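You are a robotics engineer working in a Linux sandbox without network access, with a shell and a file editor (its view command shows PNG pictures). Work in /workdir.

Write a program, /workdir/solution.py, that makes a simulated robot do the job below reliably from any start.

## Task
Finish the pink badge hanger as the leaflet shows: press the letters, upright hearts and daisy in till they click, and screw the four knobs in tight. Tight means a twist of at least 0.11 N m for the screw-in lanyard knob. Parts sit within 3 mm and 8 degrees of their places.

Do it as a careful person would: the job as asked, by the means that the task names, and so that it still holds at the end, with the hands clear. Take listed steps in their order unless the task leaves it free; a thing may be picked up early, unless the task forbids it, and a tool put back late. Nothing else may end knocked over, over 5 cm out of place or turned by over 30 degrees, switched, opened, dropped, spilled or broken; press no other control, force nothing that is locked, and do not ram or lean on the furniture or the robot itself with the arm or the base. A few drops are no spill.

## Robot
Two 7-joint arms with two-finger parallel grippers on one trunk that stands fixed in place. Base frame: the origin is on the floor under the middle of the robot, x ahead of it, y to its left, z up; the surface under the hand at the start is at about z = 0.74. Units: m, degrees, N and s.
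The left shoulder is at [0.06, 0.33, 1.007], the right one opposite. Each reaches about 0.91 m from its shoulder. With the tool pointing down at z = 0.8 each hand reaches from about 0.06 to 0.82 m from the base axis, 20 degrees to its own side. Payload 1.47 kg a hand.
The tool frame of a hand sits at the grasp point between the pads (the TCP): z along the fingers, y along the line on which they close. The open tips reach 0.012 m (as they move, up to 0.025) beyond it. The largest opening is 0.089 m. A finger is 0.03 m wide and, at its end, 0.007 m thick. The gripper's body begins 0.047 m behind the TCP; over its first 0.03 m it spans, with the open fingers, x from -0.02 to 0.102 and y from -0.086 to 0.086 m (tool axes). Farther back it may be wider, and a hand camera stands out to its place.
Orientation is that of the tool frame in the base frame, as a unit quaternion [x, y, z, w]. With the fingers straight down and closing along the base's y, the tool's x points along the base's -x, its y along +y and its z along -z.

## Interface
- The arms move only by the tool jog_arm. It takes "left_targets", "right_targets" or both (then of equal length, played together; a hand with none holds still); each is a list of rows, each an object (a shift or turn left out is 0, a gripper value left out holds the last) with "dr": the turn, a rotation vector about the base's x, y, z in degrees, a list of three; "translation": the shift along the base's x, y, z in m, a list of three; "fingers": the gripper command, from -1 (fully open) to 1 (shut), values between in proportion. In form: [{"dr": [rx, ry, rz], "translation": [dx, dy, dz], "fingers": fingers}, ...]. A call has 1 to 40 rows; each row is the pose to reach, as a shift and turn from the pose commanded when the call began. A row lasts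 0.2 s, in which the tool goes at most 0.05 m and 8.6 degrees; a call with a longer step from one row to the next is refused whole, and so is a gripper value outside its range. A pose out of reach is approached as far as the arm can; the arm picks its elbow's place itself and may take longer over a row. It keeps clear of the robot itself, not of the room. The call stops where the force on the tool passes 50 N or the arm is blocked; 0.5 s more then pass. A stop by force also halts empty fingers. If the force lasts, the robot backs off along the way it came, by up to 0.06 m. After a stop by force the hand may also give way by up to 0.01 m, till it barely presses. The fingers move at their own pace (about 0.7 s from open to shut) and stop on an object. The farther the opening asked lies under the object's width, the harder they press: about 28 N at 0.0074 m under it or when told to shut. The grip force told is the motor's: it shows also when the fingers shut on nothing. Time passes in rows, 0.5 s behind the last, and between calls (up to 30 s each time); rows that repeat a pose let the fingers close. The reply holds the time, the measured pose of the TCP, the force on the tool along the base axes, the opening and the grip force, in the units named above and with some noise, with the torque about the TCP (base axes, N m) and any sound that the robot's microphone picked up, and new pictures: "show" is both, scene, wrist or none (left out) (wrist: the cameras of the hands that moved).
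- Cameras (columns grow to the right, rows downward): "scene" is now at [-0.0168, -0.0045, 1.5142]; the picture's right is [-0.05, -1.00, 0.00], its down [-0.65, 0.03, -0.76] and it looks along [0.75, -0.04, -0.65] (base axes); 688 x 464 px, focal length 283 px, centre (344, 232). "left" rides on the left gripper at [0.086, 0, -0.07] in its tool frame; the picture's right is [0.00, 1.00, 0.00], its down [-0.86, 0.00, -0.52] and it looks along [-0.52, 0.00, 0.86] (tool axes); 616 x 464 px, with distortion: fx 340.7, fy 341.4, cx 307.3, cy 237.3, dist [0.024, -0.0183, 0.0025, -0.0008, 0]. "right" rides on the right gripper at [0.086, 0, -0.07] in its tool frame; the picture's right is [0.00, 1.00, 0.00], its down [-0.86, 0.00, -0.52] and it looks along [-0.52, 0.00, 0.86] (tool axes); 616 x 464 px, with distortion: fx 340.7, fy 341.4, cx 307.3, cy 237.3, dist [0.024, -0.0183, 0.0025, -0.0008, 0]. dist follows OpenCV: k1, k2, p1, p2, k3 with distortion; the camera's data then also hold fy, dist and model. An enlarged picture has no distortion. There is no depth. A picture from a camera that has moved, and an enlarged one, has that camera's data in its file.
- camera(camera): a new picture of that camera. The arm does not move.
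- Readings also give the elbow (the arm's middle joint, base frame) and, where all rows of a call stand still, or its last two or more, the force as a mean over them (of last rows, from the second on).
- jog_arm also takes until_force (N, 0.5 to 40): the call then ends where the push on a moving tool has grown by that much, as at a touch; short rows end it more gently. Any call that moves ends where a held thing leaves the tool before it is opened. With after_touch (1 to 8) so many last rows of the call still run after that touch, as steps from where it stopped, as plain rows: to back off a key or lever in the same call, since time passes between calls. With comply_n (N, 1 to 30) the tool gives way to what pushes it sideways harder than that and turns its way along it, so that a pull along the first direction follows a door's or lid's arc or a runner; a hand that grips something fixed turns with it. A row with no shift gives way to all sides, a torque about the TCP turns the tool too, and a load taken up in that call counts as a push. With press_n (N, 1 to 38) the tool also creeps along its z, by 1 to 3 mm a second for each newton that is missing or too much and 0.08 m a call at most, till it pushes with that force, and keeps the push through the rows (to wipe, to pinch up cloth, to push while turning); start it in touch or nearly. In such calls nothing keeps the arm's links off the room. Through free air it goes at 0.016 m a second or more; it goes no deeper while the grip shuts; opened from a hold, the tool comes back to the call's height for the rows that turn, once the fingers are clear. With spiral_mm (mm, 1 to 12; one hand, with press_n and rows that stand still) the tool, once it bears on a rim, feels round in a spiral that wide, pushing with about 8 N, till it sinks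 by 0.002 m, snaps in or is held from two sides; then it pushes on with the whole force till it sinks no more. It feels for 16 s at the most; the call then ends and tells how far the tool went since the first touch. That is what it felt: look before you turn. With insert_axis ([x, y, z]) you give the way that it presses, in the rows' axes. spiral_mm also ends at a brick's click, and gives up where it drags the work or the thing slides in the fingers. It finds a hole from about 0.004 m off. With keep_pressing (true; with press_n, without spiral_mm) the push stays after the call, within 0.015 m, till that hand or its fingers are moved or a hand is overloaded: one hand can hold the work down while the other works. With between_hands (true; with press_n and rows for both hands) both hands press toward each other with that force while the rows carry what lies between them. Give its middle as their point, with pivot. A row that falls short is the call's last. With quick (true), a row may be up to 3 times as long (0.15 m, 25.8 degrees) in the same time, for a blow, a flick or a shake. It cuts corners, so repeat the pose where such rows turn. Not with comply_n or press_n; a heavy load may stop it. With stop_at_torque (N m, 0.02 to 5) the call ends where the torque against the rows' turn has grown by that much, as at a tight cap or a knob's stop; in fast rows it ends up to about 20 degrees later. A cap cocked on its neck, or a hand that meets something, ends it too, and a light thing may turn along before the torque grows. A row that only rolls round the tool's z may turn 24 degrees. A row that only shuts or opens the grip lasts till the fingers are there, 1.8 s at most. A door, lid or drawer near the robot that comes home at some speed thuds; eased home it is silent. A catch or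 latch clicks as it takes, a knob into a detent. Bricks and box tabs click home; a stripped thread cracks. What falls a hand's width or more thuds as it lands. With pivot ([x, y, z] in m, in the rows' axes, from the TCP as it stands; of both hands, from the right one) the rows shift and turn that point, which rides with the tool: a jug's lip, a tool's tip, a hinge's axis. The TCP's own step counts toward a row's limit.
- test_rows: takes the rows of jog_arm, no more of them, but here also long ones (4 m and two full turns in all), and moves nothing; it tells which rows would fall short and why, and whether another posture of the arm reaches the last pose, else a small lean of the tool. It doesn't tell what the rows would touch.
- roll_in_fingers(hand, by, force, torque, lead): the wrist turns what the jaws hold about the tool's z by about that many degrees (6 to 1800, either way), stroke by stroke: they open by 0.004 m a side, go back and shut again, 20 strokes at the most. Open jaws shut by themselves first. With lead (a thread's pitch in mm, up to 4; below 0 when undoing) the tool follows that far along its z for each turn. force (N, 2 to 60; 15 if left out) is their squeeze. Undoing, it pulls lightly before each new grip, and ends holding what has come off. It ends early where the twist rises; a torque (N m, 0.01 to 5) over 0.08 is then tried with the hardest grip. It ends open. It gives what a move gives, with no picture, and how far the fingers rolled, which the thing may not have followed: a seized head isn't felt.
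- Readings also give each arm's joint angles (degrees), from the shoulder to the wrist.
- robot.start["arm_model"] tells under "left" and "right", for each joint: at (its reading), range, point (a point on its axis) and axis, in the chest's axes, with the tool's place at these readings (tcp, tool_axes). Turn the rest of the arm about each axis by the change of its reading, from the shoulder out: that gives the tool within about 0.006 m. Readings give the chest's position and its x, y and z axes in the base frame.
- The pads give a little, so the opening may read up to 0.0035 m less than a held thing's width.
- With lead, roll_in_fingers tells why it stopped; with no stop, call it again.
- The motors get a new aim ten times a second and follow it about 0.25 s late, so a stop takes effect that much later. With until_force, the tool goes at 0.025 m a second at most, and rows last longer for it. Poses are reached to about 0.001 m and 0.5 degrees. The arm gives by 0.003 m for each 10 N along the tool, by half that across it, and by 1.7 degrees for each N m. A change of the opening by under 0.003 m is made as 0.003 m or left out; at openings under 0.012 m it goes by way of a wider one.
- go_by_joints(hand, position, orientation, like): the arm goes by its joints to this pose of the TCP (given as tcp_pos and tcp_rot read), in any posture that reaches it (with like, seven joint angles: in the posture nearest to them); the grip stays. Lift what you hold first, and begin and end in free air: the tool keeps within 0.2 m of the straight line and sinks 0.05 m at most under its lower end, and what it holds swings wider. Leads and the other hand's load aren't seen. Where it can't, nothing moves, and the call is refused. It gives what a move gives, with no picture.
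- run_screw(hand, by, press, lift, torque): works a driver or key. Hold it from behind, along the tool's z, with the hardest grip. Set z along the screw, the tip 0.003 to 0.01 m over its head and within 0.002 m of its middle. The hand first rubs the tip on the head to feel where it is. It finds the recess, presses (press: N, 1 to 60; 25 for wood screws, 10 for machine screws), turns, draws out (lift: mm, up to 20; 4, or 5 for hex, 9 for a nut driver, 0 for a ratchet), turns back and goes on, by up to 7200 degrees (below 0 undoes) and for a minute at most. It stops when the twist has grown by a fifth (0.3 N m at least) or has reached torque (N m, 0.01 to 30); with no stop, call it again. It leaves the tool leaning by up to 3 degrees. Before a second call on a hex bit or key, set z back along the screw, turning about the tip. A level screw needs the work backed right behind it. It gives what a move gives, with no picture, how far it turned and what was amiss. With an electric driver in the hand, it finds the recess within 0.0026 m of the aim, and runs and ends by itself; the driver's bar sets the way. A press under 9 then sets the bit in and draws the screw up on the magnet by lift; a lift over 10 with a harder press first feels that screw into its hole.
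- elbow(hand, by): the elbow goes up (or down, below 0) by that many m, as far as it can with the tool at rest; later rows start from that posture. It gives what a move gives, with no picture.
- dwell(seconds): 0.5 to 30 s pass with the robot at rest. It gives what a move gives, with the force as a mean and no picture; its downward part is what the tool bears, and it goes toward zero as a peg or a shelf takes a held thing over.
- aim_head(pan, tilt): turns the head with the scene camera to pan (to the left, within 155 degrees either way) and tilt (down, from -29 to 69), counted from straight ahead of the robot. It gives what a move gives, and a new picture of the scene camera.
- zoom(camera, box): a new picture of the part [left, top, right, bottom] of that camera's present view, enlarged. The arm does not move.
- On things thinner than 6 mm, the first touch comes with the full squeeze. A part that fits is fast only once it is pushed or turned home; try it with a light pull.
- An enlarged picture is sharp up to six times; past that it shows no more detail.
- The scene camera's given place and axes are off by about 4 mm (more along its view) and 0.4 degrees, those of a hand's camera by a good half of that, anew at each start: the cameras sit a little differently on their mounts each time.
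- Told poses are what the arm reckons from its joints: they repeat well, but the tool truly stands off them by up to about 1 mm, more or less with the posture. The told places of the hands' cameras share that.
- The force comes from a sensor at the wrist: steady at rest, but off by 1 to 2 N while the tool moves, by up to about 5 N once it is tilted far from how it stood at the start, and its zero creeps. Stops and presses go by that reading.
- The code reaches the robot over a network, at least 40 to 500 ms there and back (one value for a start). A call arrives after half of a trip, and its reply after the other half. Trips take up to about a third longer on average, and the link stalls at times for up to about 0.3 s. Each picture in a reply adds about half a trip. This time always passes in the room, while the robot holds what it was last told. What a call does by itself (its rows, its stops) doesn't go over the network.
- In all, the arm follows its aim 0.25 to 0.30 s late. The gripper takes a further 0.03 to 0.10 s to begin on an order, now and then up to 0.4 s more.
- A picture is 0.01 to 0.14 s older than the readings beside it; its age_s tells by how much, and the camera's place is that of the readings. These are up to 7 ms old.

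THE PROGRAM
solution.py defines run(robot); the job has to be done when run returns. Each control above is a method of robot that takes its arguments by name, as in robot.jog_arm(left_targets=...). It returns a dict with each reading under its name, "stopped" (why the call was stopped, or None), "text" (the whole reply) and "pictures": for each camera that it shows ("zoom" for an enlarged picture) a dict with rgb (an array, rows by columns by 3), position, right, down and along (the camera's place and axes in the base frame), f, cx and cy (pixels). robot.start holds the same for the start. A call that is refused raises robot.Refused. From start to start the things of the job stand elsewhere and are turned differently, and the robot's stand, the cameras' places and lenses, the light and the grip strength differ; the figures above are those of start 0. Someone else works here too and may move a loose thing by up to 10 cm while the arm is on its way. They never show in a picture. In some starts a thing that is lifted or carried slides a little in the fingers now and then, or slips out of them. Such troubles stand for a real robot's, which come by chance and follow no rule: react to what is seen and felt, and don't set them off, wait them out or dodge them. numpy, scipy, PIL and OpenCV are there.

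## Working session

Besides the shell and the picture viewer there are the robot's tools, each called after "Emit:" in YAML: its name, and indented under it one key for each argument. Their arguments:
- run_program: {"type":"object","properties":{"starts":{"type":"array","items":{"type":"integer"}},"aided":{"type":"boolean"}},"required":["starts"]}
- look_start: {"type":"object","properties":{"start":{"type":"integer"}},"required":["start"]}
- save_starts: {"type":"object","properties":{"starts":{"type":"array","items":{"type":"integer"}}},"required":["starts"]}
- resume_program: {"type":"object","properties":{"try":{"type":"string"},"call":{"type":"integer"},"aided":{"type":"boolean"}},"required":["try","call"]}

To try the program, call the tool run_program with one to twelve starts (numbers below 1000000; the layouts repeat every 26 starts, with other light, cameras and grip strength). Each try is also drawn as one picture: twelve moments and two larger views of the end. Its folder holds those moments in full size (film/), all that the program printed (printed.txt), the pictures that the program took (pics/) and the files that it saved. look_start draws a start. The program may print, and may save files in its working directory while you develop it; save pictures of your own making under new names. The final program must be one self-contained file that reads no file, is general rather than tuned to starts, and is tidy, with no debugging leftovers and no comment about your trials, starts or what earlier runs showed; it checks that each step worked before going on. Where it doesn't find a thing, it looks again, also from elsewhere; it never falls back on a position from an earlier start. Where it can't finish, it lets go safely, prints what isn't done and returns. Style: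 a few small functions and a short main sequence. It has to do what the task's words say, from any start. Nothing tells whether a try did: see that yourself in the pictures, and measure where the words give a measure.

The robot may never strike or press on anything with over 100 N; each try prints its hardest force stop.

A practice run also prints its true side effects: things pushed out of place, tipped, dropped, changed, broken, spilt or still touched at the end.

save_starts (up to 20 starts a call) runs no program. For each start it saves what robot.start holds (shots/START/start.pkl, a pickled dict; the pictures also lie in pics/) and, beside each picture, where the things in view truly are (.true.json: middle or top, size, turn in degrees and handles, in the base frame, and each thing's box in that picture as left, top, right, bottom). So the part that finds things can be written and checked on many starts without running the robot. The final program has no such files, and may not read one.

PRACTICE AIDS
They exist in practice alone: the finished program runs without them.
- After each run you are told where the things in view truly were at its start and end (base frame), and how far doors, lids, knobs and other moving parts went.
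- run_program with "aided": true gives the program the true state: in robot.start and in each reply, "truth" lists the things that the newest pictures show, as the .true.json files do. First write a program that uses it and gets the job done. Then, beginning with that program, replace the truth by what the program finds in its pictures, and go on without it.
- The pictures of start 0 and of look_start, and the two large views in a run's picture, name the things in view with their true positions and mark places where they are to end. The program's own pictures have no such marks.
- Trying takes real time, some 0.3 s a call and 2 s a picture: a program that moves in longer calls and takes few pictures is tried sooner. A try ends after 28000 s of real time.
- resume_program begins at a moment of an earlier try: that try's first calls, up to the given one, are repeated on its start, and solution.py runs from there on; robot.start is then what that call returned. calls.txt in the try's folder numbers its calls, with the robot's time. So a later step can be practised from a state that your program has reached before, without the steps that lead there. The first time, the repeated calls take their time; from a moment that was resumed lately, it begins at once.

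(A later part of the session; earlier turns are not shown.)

Emit:
run_program:
  starts: [154,155,156,157,158,159,160,161,162,163,164,165]

```text
start 154: the program ran to its end; ended at 2466 s after 906 calls; force stops 0; side effects: none; picture: runs/021_start154/film.png
truly, at the start (base frame, m): pegged letter b middle [0.612, 0.263, 0.763], turned -90.0 degrees; pegged letter a middle [0.448, -0.375, 0.758], turned 147.0 degrees; pegged letter d middle [0.61, -0.312, 0.763], turned 0.0 degrees; pegged letter g middle [0.712, 0.162, 0.76], turned 54.0 degrees; pegged letter e middle [0.478, 0.382, 0.756], turned 56.0 degrees; pegged letter s middle [0.751, -0.31, 0.76], turned 37.0 degrees; wooden heart middle [0.782, 0.31, 0.749], turned 114.0 degrees; wooden heart middle [0.706, -0.242, 0.759], turned 173.0 degrees; wooden daisy middle [0.432, 0.289, 0.751], turned -66.0 degrees; screw-in lanyard knob middle [0.669, -0.122, 0.76], turned 145.0 degrees; screw-in lanyard knob middle [0.745, 0.072, 0.76], turned -126.0 degrees; screw-in lanyard knob middle [0.756, -0.206, 0.756], turned 60.0 degrees; screw-in lanyard knob middle [0.73, -0.166, 0.76], turned -138.0 degrees; drilled pink plaque middle [0.557, -0.025, 0.759], turned -90.0 degrees; badge hanger work board middle [0.602, -0.025, 0.75], turned -90.0 degrees
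truly, at the end (base frame, m): pegged letter b middle [0.584, 0.102, 0.77], turned -90.0 degrees; pegged letter a middle [0.584, 0.05, 0.77], turned -90.0 degrees; pegged letter d middle [0.584, 0.001, 0.77], turned -90.0 degrees; pegged letter g middle [0.584, -0.052, 0.77], turned -90.0 degrees; pegged letter e middle [0.584, -0.102, 0.77], turned -90.0 degrees; pegged letter s middle [0.584, -0.154, 0.77], turned 90.0 degrees; wooden heart middle [0.584, 0.145, 0.77], turned -89.0 degrees; wooden heart middle [0.584, -0.199, 0.77], turned -88.0 degrees; wooden daisy middle [0.52, -0.027, 0.771], turned -136.0 degrees; screw-in lanyard knob middle [0.52, 0.038, 0.786], turned -35.0 degrees; screw-in lanyard knob middle [0.52, 0.113, 0.786], turned -140.0 degrees; screw-in lanyard knob middle [0.52, -0.167, 0.786], turned 124.0 degrees; screw-in lanyard knob middle [0.52, -0.092, 0.786], turned 166.0 degrees; fabric paint middle [0.474, 0.74, 0.831], turned -90.0 degrees; folded painted t-shirt middle [0.502, 0.745, 0.771], turned -89.0 degrees; folded painted t-shirt middle [0.494, 0.737, 0.75], turned -91.0 degrees
All parts have clicked in and all knobs are tight.

start 155: the program ran to its end; ended at 1921 s after 777 calls; force stops 0; side effects: none; picture: runs/021_start155/film.png
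truly, at the start (base frame, m): pegged letter b middle [0.768, 0.176, 0.753], turned 98.0 degrees; pegged letter a middle [0.701, -0.542, 0.753], turned 174.0 degrees; pegged letter d middle [0.755, -0.407, 0.751], turned 173.0 degrees; pegged letter g middle [0.527, 0.162, 0.763], turned 0.0 degrees; pegged letter e middle [0.441, 0.196, 0.754], turned -115.0 degrees; pegged letter s middle [0.548, -0.565, 0.751], turned 66.0 degrees; wooden heart middle [0.747, 0.257, 0.759], turned 112.0 degrees; wooden heart middle [0.481, -0.488, 0.759], turned 157.0 degrees; wooden daisy middle [0.678, 0.049, 0.76], turned 61.0 degrees; screw-in lanyard knob middle [0.765, -0.115, 0.755], turned 34.0 degrees; screw-in lanyard knob middle [0.706, 0.109, 0.76], turned -93.0 degrees; screw-in lanyard knob middle [0.743, -0.25, 0.76], turned 143.0 degrees; screw-in lanyard knob middle [0.367, -0.41, 0.751], turned -146.0 degrees; drilled pink plaque middle [0.557, -0.125, 0.759], turned -90.0 degrees; badge hanger work board middle [0.602, -0.125, 0.75], turned -90.0 degrees
truly, at the end (base frame, m): pegged letter b middle [0.585, 0.004, 0.77], turned -90.0 degrees; pegged letter a middle [0.584, -0.049, 0.77], turned -90.0 degrees; pegged letter d middle [0.585, -0.098, 0.77], turned -90.0 degrees; pegged letter g middle [0.584, -0.151, 0.77], turned -90.0 degrees; pegged letter e middle [0.584, -0.2, 0.77], turned -90.0 degrees; pegged letter s middle [0.584, -0.253, 0.77], turned -90.0 degrees; wooden heart middle [0.584, 0.047, 0.77], turned -91.0 degrees; wooden heart middle [0.584, -0.297, 0.77], turned -90.0 degrees; wooden daisy middle [0.521, -0.125, 0.771], turned 0.0 degrees; screw-in lanyard knob middle [0.521, -0.06, 0.786], turned -114.0 degrees; screw-in lanyard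 knob middle [0.521, 0.015, 0.786], turned 107.0 degrees; screw-in lanyard knob middle [0.52, -0.19, 0.786], turned -171.0 degrees; screw-in lanyard knob middle [0.52, -0.265, 0.786], turned -170.0 degrees; fabric paint middle [0.474, 0.64, 0.831], turned -90.0 degrees; folded painted t-shirt middle [0.502, 0.645, 0.771], turned -89.0 degrees; folded painted t-shirt middle [0.494, 0.637, 0.75], turned -91.0 degrees
All parts have clicked in and all knobs are tight.

start 156: the program ran to its end; ended at 1747 s after 704 calls; force stops 0; side effects: none; picture: runs/021_start156/film.png
truly, at the start (base frame, m): pegged letter b middle [0.74, 0.178, 0.757], turned -4.0 degrees; pegged letter a middle [0.527, -0.312, 0.763], turned 180.0 degrees; pegged letter d middle [0.61, -0.312, 0.763], turned 0.0 degrees; pegged letter g middle [0.448, 0.243, 0.76], turned -16.0 degrees; pegged letter e middle [0.758, 0.271, 0.757], turned 55.0 degrees; pegged letter s middle [0.435, -0.203, 0.751], turned 177.0 degrees; wooden heart middle [0.472, 0.347, 0.759], turned 176.0 degrees; wooden heart middle [0.72, -0.182, 0.759], turned -57.0 degrees; wooden daisy middle [0.744, 0.087, 0.76], turned -134.0 degrees; screw-in lanyard knob middle [0.681, 0.163, 0.76], turned -34.0 degrees; screw-in lanyard knob middle [0.72, -0.264, 0.76], turned 84.0 degrees; screw-in lanyard knob middle [0.766, 0.01, 0.755], turned -9.0 degrees; screw-in lanyard knob middle [0.466, -0.354, 0.76], turned -114.0 degrees; drilled pink plaque middle [0.557, -0.025, 0.759], turned -90.0 degrees; badge hanger work board middle [0.602, -0.025, 0.75], turned -90.0 degrees
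truly, at the end (base frame, m): pegged letter b middle [0.584, 0.103, 0.77], turned -90.0 degrees; pegged letter a middle [0.583, 0.051, 0.77], turned -90.0 degrees; pegged letter d middle [0.583, 0.001, 0.77], turned -90.0 degrees; pegged letter g middle [0.583, -0.051, 0.77], turned -90.0 degrees; pegged letter e middle [0.583, -0.101, 0.77], turned -90.0 degrees; pegged letter s middle [0.583, -0.153, 0.77], turned -90.0 degrees; wooden heart middle [0.584, 0.146, 0.77], turned -91.0 degrees; wooden heart middle [0.582, -0.198, 0.77], turned -90.0 degrees; wooden daisy middle [0.519, -0.025, 0.771], turned -135.0 degrees; screw-in lanyard knob middle [0.52, 0.115, 0.786], turned 74.0 degrees; screw-in lanyard knob middle [0.519, -0.09, 0.786], turned 158.0 degrees; screw-in lanyard knob middle [0.52, 0.04, 0.786], turned 164.0 degrees; screw-in lanyard knob middle [0.519, -0.165, 0.786], turned 147.0 degrees; fabric paint middle [0.474, 0.74, 0.831], turned -90.0 degrees; folded painted t-shirt middle [0.502, 0.745, 0.771], turned -89.0 degrees; folded painted t-shirt middle [0.494, 0.737, 0.75], turned -91.0 degrees
All parts have clicked in and all knobs are tight.

start 157: the program ran to its end; ended at 2251 s after 849 calls; force stops 0; side effects: none; picture: runs/021_start157/film.png
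truly, at the start (base frame, m): pegged letter b middle [0.683, 0.139, 0.757], turned -46.0 degrees; pegged letter a middle [0.613, -0.441, 0.752], turned 144.0 degrees; pegged letter d middle [0.685, -0.254, 0.757], turned 88.0 degrees; pegged letter g middle [0.475, 0.331, 0.76], turned 32.0 degrees; pegged letter e middle [0.773, 0.279, 0.754], turned 33.0 degrees; pegged letter s middle [0.46, -0.32, 0.76], turned 77.0 degrees; wooden heart middle [0.802, 0.372, 0.751], turned -69.0 degrees; wooden heart middle [0.737, -0.127, 0.758], turned 92.0 degrees; wooden daisy middle [0.672, -0.043, 0.759], turned -37.0 degrees; screw-in lanyard knob middle [0.734, 0.211, 0.76], turned -39.0 degrees; screw-in lanyard knob middle [0.402, 0.076, 0.751], turned 56.0 degrees; screw-in lanyard knob middle [0.753, -0.377, 0.76], turned -56.0 degrees; screw-in lanyard knob middle [0.756, -0.062, 0.756], turned 65.0 degrees; drilled pink plaque middle [0.557, -0.025, 0.759], turned -90.0 degrees; badge hanger work board middle [0.602, -0.025, 0.75], turned -90.0 degrees
truly, at the end (base frame, m): pegged letter b middle [0.584, 0.103, 0.77], turned -90.0 degrees; pegged letter a middle [0.584, 0.051, 0.77], turned -90.0 degrees; pegged letter d middle [0.584, 0.001, 0.77], turned -90.0 degrees; pegged letter g middle [0.584, -0.051, 0.77], turned -90.0 degrees; pegged letter e middle [0.584, -0.101, 0.77], turned -90.0 degrees; pegged letter s middle [0.584, -0.153, 0.77], turned -90.0 degrees; wooden heart middle [0.584, 0.146, 0.77], turned -91.0 degrees; wooden heart middle [0.584, -0.198, 0.77], turned -89.0 degrees; wooden daisy middle [0.52, -0.026, 0.771], turned 135.0 degrees; screw-in lanyard knob middle [0.52, -0.091, 0.786], turned 43.0 degrees; screw-in lanyard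 knob middle [0.52, 0.114, 0.786], turned -3.0 degrees; screw-in lanyard knob middle [0.52, -0.166, 0.786], turned 145.0 degrees; screw-in lanyard knob middle [0.52, 0.039, 0.786], turned -134.0 degrees; fabric paint middle [0.474, 0.74, 0.831], turned -90.0 degrees; folded painted t-shirt middle [0.502, 0.745, 0.771], turned -89.0 degrees; folded painted t-shirt middle [0.494, 0.737, 0.75], turned -91.0 degrees
All parts have clicked in and all knobs are tight.

start 158: the program ran to its end; ended at 2191 s after 905 calls; force stops 0; side effects: none; picture: runs/021_start158/film.png
truly, at the start (base frame, m): pegged letter b middle [0.44, 0.127, 0.753], turned -109.0 degrees; pegged letter a middle [0.741, -0.497, 0.759], turned 39.0 degrees; pegged letter d middle [0.428, -0.145, 0.752], turned -97.0 degrees; pegged letter g middle [0.46, 0.229, 0.76], turned 47.0 degrees; pegged letter e middle [0.767, 0.222, 0.754], turned -59.0 degrees; pegged letter s middle [0.456, -0.461, 0.756], turned -105.0 degrees; wooden heart middle [0.45, -0.002, 0.759], turned -97.0 degrees; wooden heart middle [0.784, -0.378, 0.753], turned -95.0 degrees; wooden daisy middle [0.749, -0.137, 0.76], turned 158.0 degrees; screw-in lanyard knob middle [0.688, 0.028, 0.76], turned 112.0 degrees; screw-in lanyard knob middle [0.372, -0.045, 0.751], turned 115.0 degrees; screw-in lanyard knob middle [0.708, -0.352, 0.76], turned -94.0 degrees; screw-in lanyard knob middle [0.731, -0.077, 0.76], turned -104.0 degrees; drilled pink plaque middle [0.557, -0.125, 0.759], turned -90.0 degrees; badge hanger work board middle [0.602, -0.125, 0.75], turned -90.0 degrees
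truly, at the end (base frame, m): pegged letter b middle [0.584, 0.004, 0.77], turned -90.0 degrees; pegged letter a middle [0.584, -0.049, 0.77], turned -90.0 degrees; pegged letter d middle [0.584, -0.098, 0.77], turned -90.0 degrees; pegged letter g middle [0.584, -0.15, 0.77], turned -90.0 degrees; pegged letter e middle [0.584, -0.2, 0.77], turned -90.0 degrees; pegged letter s middle [0.584, -0.253, 0.77], turned -91.0 degrees; wooden heart middle [0.584, 0.047, 0.77], turned -90.0 degrees; wooden heart middle [0.584, -0.297, 0.77], turned -88.0 degrees; wooden daisy middle [0.52, -0.125, 0.771], turned 135.0 degrees; screw-in lanyard knob middle [0.52, -0.06, 0.786], turned 135.0 degrees; screw-in lanyard knob middle [0.52, 0.015, 0.786], turned 128.0 degrees; screw-in lanyard knob middle [0.52, -0.265, 0.786], turned 150.0 degrees; screw-in lanyard knob middle [0.52, -0.19, 0.786], turned 64.0 degrees; fabric paint middle [0.474, 0.64, 0.831], turned -90.0 degrees; folded painted t-shirt middle [0.502, 0.645, 0.771], turned -89.0 degrees; folded painted t-shirt middle [0.494, 0.637, 0.75], turned -91.0 degrees
A: the arm didn't get there: stopped in row 3 (right hand): the held thing left the tool; the commanded pose is now the measured one; looking again
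knob: go_by_joints was refused: it found no way there; nothing moved; looking again
All parts have clicked in and all knobs are tight.

start 159: the program ran to its end; ended at 2328 s after 826 calls; force stops 0; side effects: none; picture: runs/021_start159/film.png
truly, at the start (base frame, m): pegged letter b middle [0.737, 0.304, 0.762], turned -141.0 degrees; pegged letter a middle [0.729, -0.506, 0.754], turned 180.0 degrees; pegged letter d middle [0.707, -0.26, 0.757], turned 58.0 degrees; pegged letter g middle [0.454, 0.222, 0.756], turned 65.0 degrees; pegged letter e middle [0.608, 0.33, 0.757], turned -150.0 degrees; pegged letter s middle [0.483, -0.481, 0.755], turned -140.0 degrees; wooden heart middle [0.661, 0.02, 0.759], turned 82.0 degrees; wooden heart middle [0.465, -0.417, 0.762], turned 105.0 degrees; wooden daisy middle [0.76, 0.216, 0.76], turned 104.0 degrees; screw-in lanyard knob middle [0.748, 0.112, 0.76], turned 132.0 degrees; screw-in lanyard knob middle [0.756, 0.025, 0.756], turned 59.0 degrees; screw-in lanyard knob middle [0.742, -0.038, 0.76], turned 28.0 degrees; screw-in lanyard knob middle [0.704, 0.076, 0.76], turned -108.0 degrees; drilled pink plaque middle [0.557, -0.075, 0.759], turned -90.0 degrees; badge hanger work board middle [0.602, -0.075, 0.75], turned -90.0 degrees
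truly, at the end (base frame, m): pegged letter b middle [0.584, 0.054, 0.77], turned -90.0 degrees; pegged letter a middle [0.584, 0.001, 0.77], turned -90.0 degrees; pegged letter d middle [0.584, -0.048, 0.77], turned -90.0 degrees; pegged letter g middle [0.584, -0.101, 0.77], turned -90.0 degrees; pegged letter e middle [0.584, -0.15, 0.77], turned -90.0 degrees; pegged letter s middle [0.584, -0.203, 0.77], turned -90.0 degrees; wooden heart middle [0.583, 0.097, 0.77], turned -89.0 degrees; wooden heart middle [0.584, -0.247, 0.77], turned -88.0 degrees; wooden daisy middle [0.52, -0.076, 0.771], turned 90.0 degrees; screw-in lanyard knob middle [0.52, -0.216, 0.786], turned -124.0 degrees; screw-in lanyard knob middle [0.52, -0.141, 0.786], turned -92.0 degrees; screw-in lanyard knob middle [0.52, -0.011, 0.786], turned 169.0 degrees; screw-in lanyard knob middle [0.52, 0.064, 0.786], turned -117.0 degrees; folded painted t-shirt middle [0.502, 0.695, 0.771], turned -89.0 degrees; folded painted t-shirt middle [0.494, 0.687, 0.75], turned -91.0 degrees
All parts have clicked in and all knobs are tight.

start 160: the program ran to its end; ended at 2083 s after 827 calls; force stops 0; side effects: none; picture: runs/021_start160/film.png
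truly, at the start (base frame, m): pegged letter b middle [0.479, 0.337, 0.753], turned 170.0 degrees; pegged letter a middle [0.702, -0.282, 0.758], turned 30.0 degrees; pegged letter d middle [0.46, -0.401, 0.757], turned 113.0 degrees; pegged letter g middle [0.47, 0.215, 0.76], turned -140.0 degrees; pegged letter e middle [0.43, 0.126, 0.753], turned 128.0 degrees; pegged letter s middle [0.476, -0.487, 0.755], turned -161.0 degrees; wooden heart middle [0.785, 0.181, 0.753], turned -146.0 degrees; wooden heart middle [0.686, -0.507, 0.751], turned -53.0 degrees; wooden daisy middle [0.669, -0.057, 0.759], turned -164.0 degrees; screw-in lanyard knob middle [0.684, 0.142, 0.76], turned 85.0 degrees; screw-in lanyard knob middle [0.665, 0.037, 0.76], turned -46.0 degrees; screw-in lanyard knob middle [0.672, -0.117, 0.76], turned -166.0 degrees; screw-in lanyard knob middle [0.77, -0.359, 0.755], turned 18.0 degrees; drilled pink plaque middle [0.557, -0.075, 0.759], turned -90.0 degrees; badge hanger work board middle [0.602, -0.075, 0.75], turned -90.0 degrees
truly, at the end (base frame, m): pegged letter b middle [0.584, 0.053, 0.77], turned -90.0 degrees; pegged letter a middle [0.584, 0.0, 0.77], turned -90.0 degrees; pegged letter d middle [0.584, -0.049, 0.77], turned -90.0 degrees; pegged letter g middle [0.584, -0.101, 0.77], turned -90.0 degrees; pegged letter e middle [0.584, -0.151, 0.77], turned -90.0 degrees; pegged letter s middle [0.584, -0.204, 0.77], turned -90.0 degrees; wooden heart middle [0.584, 0.096, 0.77], turned -91.0 degrees; wooden heart middle [0.584, -0.248, 0.77], turned -90.0 degrees; wooden daisy middle [0.52, -0.076, 0.771], turned 1.0 degrees; screw-in lanyard knob middle [0.52, -0.141, 0.786], turned -49.0 degrees; screw-in lanyard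 knob middle [0.52, 0.064, 0.786], turned -113.0 degrees; screw-in lanyard knob middle [0.52, -0.011, 0.786], turned -85.0 degrees; screw-in lanyard knob middle [0.52, -0.216, 0.786], turned 141.0 degrees; folded painted t-shirt middle [0.502, 0.695, 0.771], turned -89.0 degrees; folded painted t-shirt middle [0.494, 0.687, 0.75], turned -91.0 degrees
All parts have clicked in and all knobs are tight.

start 161: the program ran to its end; ended at 2171 s after 818 calls; force stops 0; side effects: none; picture: runs/021_start161/film.png
truly, at the start (base frame, m): pegged letter b middle [0.729, 0.235, 0.762], turned -174.0 degrees; pegged letter a middle [0.427, -0.311, 0.754], turned 79.0 degrees; pegged letter d middle [0.709, -0.174, 0.757], turned -95.0 degrees; pegged letter g middle [0.452, 0.256, 0.756], turned -125.0 degrees; pegged letter e middle [0.567, 0.338, 0.763], turned -90.0 degrees; pegged letter s middle [0.55, -0.463, 0.751], turned -38.0 degrees; wooden heart middle [0.68, 0.137, 0.759], turned 16.0 degrees; wooden heart middle [0.618, -0.439, 0.749], turned -8.0 degrees; wooden daisy middle [0.744, 0.32, 0.76], turned 112.0 degrees; screw-in lanyard knob middle [0.745, 0.144, 0.76], turned 62.0 degrees; screw-in lanyard knob middle [0.442, 0.058, 0.756], turned 140.0 degrees; screw-in lanyard knob middle [0.743, -0.003, 0.76], turned 151.0 degrees; screw-in lanyard knob middle [0.681, -0.261, 0.76], turned 68.0 degrees; drilled pink plaque middle [0.557, -0.025, 0.759], turned -90.0 degrees; badge hanger work board middle [0.602, -0.025, 0.75], turned -90.0 degrees
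truly, at the end (base frame, m): pegged letter b middle [0.584, 0.103, 0.77], turned -90.0 degrees; pegged letter a middle [0.584, 0.05, 0.77], turned -90.0 degrees; pegged letter d middle [0.584, 0.001, 0.77], turned -90.0 degrees; pegged letter g middle [0.584, -0.052, 0.77], turned -90.0 degrees; pegged letter e middle [0.584, -0.101, 0.77], turned -90.0 degrees; pegged letter s middle [0.585, -0.154, 0.77], turned 90.0 degrees; wooden heart middle [0.584, 0.146, 0.77], turned -90.0 degrees; wooden heart middle [0.584, -0.198, 0.77], turned -90.0 degrees; wooden daisy middle [0.52, -0.027, 0.771], turned 91.0 degrees; screw-in lanyard knob middle [0.521, -0.167, 0.786], turned 102.0 degrees; screw-in lanyard knob middle [0.52, 0.113, 0.786], turned 85.0 degrees; screw-in lanyard knob middle [0.52, 0.038, 0.786], turned -33.0 degrees; screw-in lanyard knob middle [0.52, -0.092, 0.786], turned -77.0 degrees; fabric paint middle [0.474, 0.74, 0.831], turned -90.0 degrees; folded painted t-shirt middle [0.502, 0.745, 0.771], turned -89.0 degrees; folded painted t-shirt middle [0.494, 0.737, 0.75], turned -91.0 degrees
All parts have clicked in and all knobs are tight.

start 162: the program ran to its end; ended at 1884 s after 757 calls; force stops 0; side effects: none; picture: runs/021_start162/film.png
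truly, at the start (base frame, m): pegged letter b middle [0.68, 0.284, 0.756], turned -78.0 degrees; pegged letter a middle [0.449, -0.428, 0.758], turned 38.0 degrees; pegged letter d middle [0.61, -0.412, 0.763], turned 0.0 degrees; pegged letter g middle [0.766, 0.152, 0.755], turned -91.0 degrees; pegged letter e middle [0.768, 0.247, 0.754], turned 70.0 degrees; pegged letter s middle [0.749, -0.42, 0.756], turned 107.0 degrees; wooden heart middle [0.47, 0.179, 0.759], turned 106.0 degrees; wooden heart middle [0.686, -0.323, 0.759], turned 109.0 degrees; wooden daisy middle [0.692, 0.162, 0.763], turned -90.0 degrees; screw-in lanyard knob middle [0.748, -0.337, 0.76], turned -59.0 degrees; screw-in lanyard knob middle [0.708, 0.091, 0.76], turned -148.0 degrees; screw-in lanyard knob middle [0.725, 0.017, 0.76], turned 57.0 degrees; screw-in lanyard knob middle [0.431, -0.201, 0.755], turned -134.0 degrees; drilled pink plaque middle [0.557, -0.125, 0.759], turned -90.0 degrees; badge hanger work board middle [0.602, -0.125, 0.75], turned -90.0 degrees
truly, at the end (base frame, m): pegged letter b middle [0.584, 0.003, 0.77], turned -90.0 degrees; pegged letter a middle [0.584, -0.05, 0.77], turned -90.0 degrees; pegged letter d middle [0.584, -0.099, 0.77], turned -90.0 degrees; pegged letter g middle [0.584, -0.151, 0.77], turned -90.0 degrees; pegged letter e middle [0.584, -0.201, 0.77], turned -90.0 degrees; pegged letter s middle [0.584, -0.254, 0.77], turned 90.0 degrees; wooden heart middle [0.584, 0.046, 0.77], turned -90.0 degrees; wooden heart middle [0.584, -0.298, 0.77], turned -88.0 degrees; wooden daisy middle [0.52, -0.126, 0.771], turned -179.0 degrees; screw-in lanyard knob middle [0.52, -0.191, 0.786], turned -94.0 degrees; screw-in lanyard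 knob middle [0.52, 0.014, 0.786], turned 76.0 degrees; screw-in lanyard knob middle [0.52, -0.266, 0.786], turned -93.0 degrees; screw-in lanyard knob middle [0.52, -0.061, 0.786], turned -93.0 degrees; fabric paint middle [0.474, 0.64, 0.831], turned -90.0 degrees; folded painted t-shirt middle [0.502, 0.645, 0.771], turned -89.0 degrees; folded painted t-shirt middle [0.494, 0.637, 0.75], turned -91.0 degrees
B: the B lies differently now; looking again
All parts have clicked in and all knobs are tight.

start 163: the program ran to its end; ended at 1926 s after 707 calls; force stops 0; side effects: none; picture: runs/021_start163/film.png
truly, at the start (base frame, m): pegged letter b middle [0.749, 0.141, 0.757], turned -59.0 degrees; pegged letter a middle [0.452, -0.555, 0.758], turned 148.0 degrees; pegged letter d middle [0.711, -0.361, 0.762], turned 51.0 degrees; pegged letter g middle [0.695, -0.047, 0.76], turned 70.0 degrees; pegged letter e middle [0.496, 0.191, 0.755], turned -2.0 degrees; pegged letter s middle [0.741, -0.634, 0.754], turned -32.0 degrees; wooden heart middle [0.598, 0.187, 0.75], turned 55.0 degrees; wooden heart middle [0.754, -0.559, 0.759], turned 70.0 degrees; wooden daisy middle [0.681, 0.016, 0.759], turned 9.0 degrees; screw-in lanyard knob middle [0.431, 0.056, 0.755], turned -147.0 degrees; screw-in lanyard knob middle [0.367, -0.087, 0.751], turned -24.0 degrees; screw-in lanyard knob middle [0.356, -0.358, 0.751], turned 150.0 degrees; screw-in lanyard knob middle [0.668, -0.259, 0.76], turned 5.0 degrees; drilled pink plaque middle [0.557, -0.225, 0.759], turned -90.0 degrees; badge hanger work board middle [0.602, -0.225, 0.75], turned -90.0 degrees; fabric paint middle [0.474, 0.54, 0.831], turned -90.0 degrees
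truly, at the end (base frame, m): pegged letter b middle [0.584, -0.097, 0.77], turned -90.0 degrees; pegged letter a middle [0.584, -0.149, 0.77], turned -90.0 degrees; pegged letter d middle [0.584, -0.199, 0.77], turned -90.0 degrees; pegged letter g middle [0.583, -0.251, 0.77], turned -90.0 degrees; pegged letter e middle [0.583, -0.301, 0.77], turned -90.0 degrees; pegged letter s middle [0.583, -0.353, 0.77], turned 90.0 degrees; wooden heart middle [0.584, -0.054, 0.77], turned -91.0 degrees; wooden heart middle [0.582, -0.398, 0.77], turned -90.0 degrees; wooden daisy middle [0.519, -0.225, 0.771], turned 91.0 degrees; screw-in lanyard knob middle [0.519, -0.365, 0.786], turned -104.0 degrees; screw-in lanyard knob middle [0.52, -0.085, 0.786], turned 22.0 degrees; screw-in lanyard knob middle [0.519, -0.29, 0.786], turned 178.0 degrees; screw-in lanyard knob middle [0.52, -0.16, 0.786], turned 127.0 degrees; fabric paint middle [0.474, 0.54, 0.831], turned -90.0 degrees; folded painted t-shirt middle [0.502, 0.545, 0.771], turned -89.0 degrees; folded painted t-shirt middle [0.494, 0.537, 0.75], turned -91.0 degrees
All parts have clicked in and all knobs are tight.

start 164: the program ran to its end; ended at 1784 s after 700 calls; force stops 0; side effects: none; picture: runs/021_start164/film.png
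truly, at the start (base frame, m): pegged letter b middle [0.74, 0.286, 0.751], turned -102.0 degrees; pegged letter a middle [0.527, -0.412, 0.763], turned 180.0 degrees; pegged letter d middle [0.737, -0.351, 0.757], turned -37.0 degrees; pegged letter g middle [0.527, 0.162, 0.763], turned 0.0 degrees; pegged letter e middle [0.519, 0.281, 0.757], turned -139.0 degrees; pegged letter s middle [0.539, -0.543, 0.757], turned -179.0 degrees; wooden heart middle [0.652, 0.237, 0.763], turned -90.0 degrees; wooden heart middle [0.707, -0.273, 0.757], turned 47.0 degrees; wooden daisy middle [0.676, 0.038, 0.76], turned -31.0 degrees; screw-in lanyard knob middle [0.728, 0.074, 0.76], turned 97.0 degrees; screw-in lanyard knob middle [0.746, -0.056, 0.76], turned 117.0 degrees; screw-in lanyard knob middle [0.416, -0.217, 0.751], turned 147.0 degrees; screw-in lanyard knob middle [0.472, -0.406, 0.76], turned 19.0 degrees; drilled pink plaque middle [0.557, -0.125, 0.759], turned -90.0 degrees; badge hanger work board middle [0.602, -0.125, 0.75], turned -90.0 degrees
truly, at the end (base frame, m): pegged letter b middle [0.584, 0.003, 0.77], turned -90.0 degrees; pegged letter a middle [0.584, -0.05, 0.77], turned -90.0 degrees; pegged letter d middle [0.584, -0.099, 0.77], turned -90.0 degrees; pegged letter g middle [0.584, -0.151, 0.77], turned -90.0 degrees; pegged letter e middle [0.584, -0.201, 0.77], turned -90.0 degrees; pegged letter s middle [0.584, -0.254, 0.77], turned 90.0 degrees; wooden heart middle [0.584, 0.046, 0.77], turned -90.0 degrees; wooden heart middle [0.584, -0.298, 0.77], turned -91.0 degrees; wooden daisy middle [0.52, -0.126, 0.771], turned 45.0 degrees; screw-in lanyard knob middle [0.52, 0.014, 0.786], turned 116.0 degrees; screw-in lanyard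 knob middle [0.52, -0.266, 0.786], turned 162.0 degrees; screw-in lanyard knob middle [0.52, -0.061, 0.786], turned 21.0 degrees; screw-in lanyard knob middle [0.52, -0.191, 0.786], turned -111.0 degrees; fabric paint middle [0.474, 0.64, 0.831], turned -90.0 degrees; folded painted t-shirt middle [0.502, 0.645, 0.771], turned -89.0 degrees; folded painted t-shirt middle [0.494, 0.637, 0.75], turned -91.0 degrees
All parts have clicked in and all knobs are tight.

start 165: the program ran to its end; ended at 2644 s after 1226 calls; force stops 0; side effects: none; picture: runs/021_start165/film.png
truly, at the start (base frame, m): pegged letter b middle [0.745, 0.154, 0.761], turned -100.0 degrees; pegged letter a middle [0.737, -0.602, 0.758], turned 156.0 degrees; pegged letter d middle [0.437, -0.416, 0.752], turned -124.0 degrees; pegged letter g middle [0.455, 0.035, 0.756], turned -89.0 degrees; pegged letter e middle [0.734, 0.04, 0.762], turned -107.0 degrees; pegged letter s middle [0.549, -0.663, 0.751], turned 46.0 degrees; wooden heart middle [0.571, 0.182, 0.751], turned -156.0 degrees; wooden heart middle [0.672, -0.466, 0.758], turned 154.0 degrees; wooden daisy middle [0.499, 0.186, 0.751], turned 4.0 degrees; screw-in lanyard knob middle [0.676, 0.008, 0.76], turned -92.0 degrees; screw-in lanyard knob middle [0.659, -0.257, 0.76], turned 176.0 degrees; screw-in lanyard knob middle [0.7, -0.456, 0.76], turned 143.0 degrees; screw-in lanyard knob middle [0.341, -0.175, 0.751], turned -170.0 degrees; fabric paint middle [0.474, 0.54, 0.831], turned -90.0 degrees; drilled pink plaque middle [0.557, -0.225, 0.759], turned -90.0 degrees; folded painted t-shirt middle [0.502, 0.545, 0.771], turned -89.0 degrees
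truly, at the end (base frame, m): pegged letter b middle [0.586, -0.097, 0.77], turned -90.0 degrees; pegged letter a middle [0.585, -0.15, 0.77], turned -90.0 degrees; pegged letter d middle [0.585, -0.199, 0.77], turned -90.0 degrees; pegged letter g middle [0.585, -0.252, 0.77], turned -90.0 degrees; pegged letter e middle [0.585, -0.301, 0.77], turned -90.0 degrees; pegged letter s middle [0.585, -0.354, 0.77], turned -90.0 degrees; wooden heart middle [0.584, -0.399, 0.77], turned -88.0 degrees; wooden heart middle [0.586, -0.054, 0.77], turned -91.0 degrees; wooden daisy middle [0.521, -0.226, 0.771], turned -45.0 degrees; screw-in lanyard knob middle [0.522, -0.086, 0.786], turned 125.0 degrees; screw-in lanyard knob middle [0.521, -0.366, 0.786], turned -122.0 degrees; screw-in lanyard knob middle [0.521, -0.291, 0.786], turned 24.0 degrees; screw-in lanyard knob middle [0.522, -0.161, 0.786], turned 15.0 degrees; fabric paint middle [0.474, 0.54, 0.831], turned -90.0 degrees; folded painted t-shirt middle [0.502, 0.545, 0.771], turned -89.0 degrees; folded painted t-shirt middle [0.494, 0.537, 0.75], turned -91.0 degrees
A: the arm didn't get there: stopped (right hand): the held thing left the tool; the commanded pose is now the measured one; looking again
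heart: the arm didn't get there: stopped (left hand): the held thing left the tool; the commanded pose is now the measured one; looking again
heart: the heart didn't come up; looking again
heart: the arm didn't get there: stopped in row 6 (left hand): the held thing left the tool; the commanded pose is now the measured one; looking again
heart: go_by_joints was refused: it found no way there; nothing moved; looking again
heart: go_by_joints was refused: it found no way there; nothing moved; looking again
knob: the knob isn't in its place; looking again
knob: no grip will do for the knob; looking again
knob: the knob isn't in its place; looking again
All parts have clicked in and all knobs are tight.
```

View /workdir/runs/021_start165/film.png

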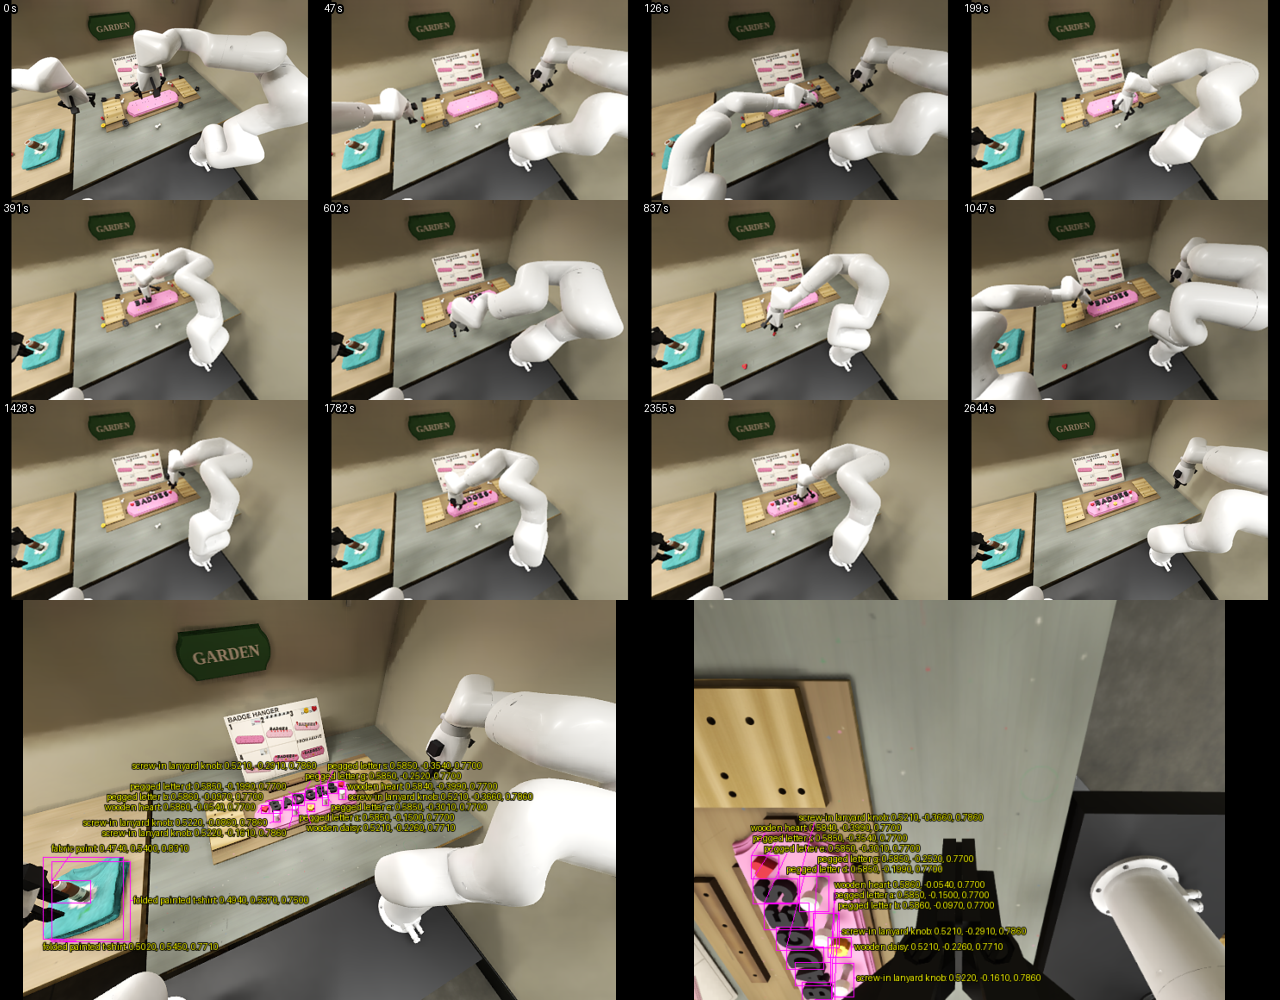

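```bash
cd /workdir; grep -n "roll_in" runs/021_start165/calls.txt | cut -d: -f2 | tr '\n' ';'
```

```text
975 1686.2 s roll_in_fingers;976 1746.7 s roll_in_fingers;977 1781.6 s roll_in_fingers;978 1793.5 s roll_in_fingers;1057 1987.0 s roll_in_fingers;1058 2047.0 s roll_in_fingers;1059 2081.0 s roll_in_fingers;1060 2092.9 s roll_in_fingers;1155 2294.9 s roll_in_fingers;1156 2355.3 s roll_in_fingers;1157 2389.3 s roll_in_fingers;1158 2401.4 s roll_in_fingers;1200 2521.8 s roll_in_fingers;1201 2581.7 s roll_in_fingers;1202 2616.7 s roll_in_fingers;1203 2628.3 s roll_in_fingers;
```

```bash
cd /workdir && md5sum solution.py dev/final_021.py && wc -l solution.py && python -m py_compile solution.py && echo compiled && grep -nE "open\(|imwrite|pickle|truth|np\.load|np\.save" solution.py | head; sed -n 1,30p solution.py; tail -n 45 solution.py
```

```text
cfa974f968337068c5ec936ab956e66b  solution.py
cfa974f968337068c5ec936ab956e66b  dev/final_021.py
1764 solution.py
compiled
908:    def open(self, hand, width):
1013:                self.open(hand, FULL_OPENING)
1380:    rig.open(hand, width + 2 * GAP)
1399:    rig.open(hand, 0)
1488:    rig.open(hand, width)
1532:    rig.open(hand, 0)
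1598:    rig.open(hand, 0)
1621:    rig.open(hand, width + 4 * GAP)
1628:    rig.open(hand, 0)
1667:            rig.open(hand, rig.width(hand) + 2 * GAP)
"""Finishes the badge hanger: presses in the letters, hearts and daisy, then screws in the four knobs.

Each part is found with the cameras by fitting its shape to the picture's edges. A grip is planned that lets it go
straight into its holes; where there is none, it is set down in a better pose and taken anew.
Poses are 4 x 4 matrices, lengths are in metres and angles in radians unless said otherwise.
"""
from collections import namedtuple
from contextlib import suppress
from functools import cached_property, lru_cache, partial
from itertools import islice
from types import SimpleNamespace

import cv2
import numpy as np
from numpy.linalg import inv, norm
from scipy import ndimage, sparse
from scipy.optimize import least_squares
from scipy.spatial import ConvexHull, KDTree
from scipy.spatial.transform import Rotation

cv2.setNumThreads(1)
MM = 0.001
DEG = np.pi / 180
UP = np.array([0.0, 0.0, 1.0])
NOTHING = np.zeros((0, 3))
RANDOM = np.random.default_rng(0)

# The kit, in mm. The board's frame lies in the middle of the plaque's face: x to the letters' tops, y left, z up.
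LETTERS = ("B", "A", "D", "G", "E", "S")
THICKNESS, PEG_LENGTH, THREAD_START, THREAD_PITCH = 13 * MM, 9 * MM, 6 * MM, 1 * MM
                    move(bench, part, place, whim=2 * mishaps + max(tries - 3, 0))
                mishaps = 0
            elif place.shape.kind == "knob":
                screw_home(bench, place, part)
                return True
            elif press_home(bench.rig, place, part, clicks):
                return True
            else:
                stuck = True
                raise Trouble("no click was heard")
        except Trouble as trouble:
            print(f"{place.shape.kind}: {trouble}; looking again")
            mishaps, hemmed_in = mishaps + 1, isinstance(trouble, NoGrip)
            recover(bench, part, trouble)
    return False


def mend(bench):
    """Presses the parts anew, the latest first, as long as one has been heard to pop out. Tells whether none is out."""
    rig, pressed = bench.rig, [part for part in bench.fixed if part.shape.rings]

    def all_in():
        return rig.clicks() - rig.heard.count("pop") >= len(pressed)

    for part in reversed(pressed):
        if not all_in():
            with suppress(Trouble):
                press_home(rig, part, part, rig.clicks() + 1)
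    return all_in()


def run(robot):
    rig, undone = Rig(robot), [kind for kind, _, _ in PLACES]
    try:
        bench = Bench(rig)
        for place in bench.places():
            if install(bench, place):
                bench.record(place, fixed=True)
                undone.remove(place.shape.kind)
        if not mend(bench):
            undone.append("a part that has popped out")
        rig.park(*SIDE)
    except Trouble as trouble:
        print("Stopped:", trouble)
    print("Not done: " + ", ".join(undone) if undone else "All parts have clicked in and all knobs are tight.")
```

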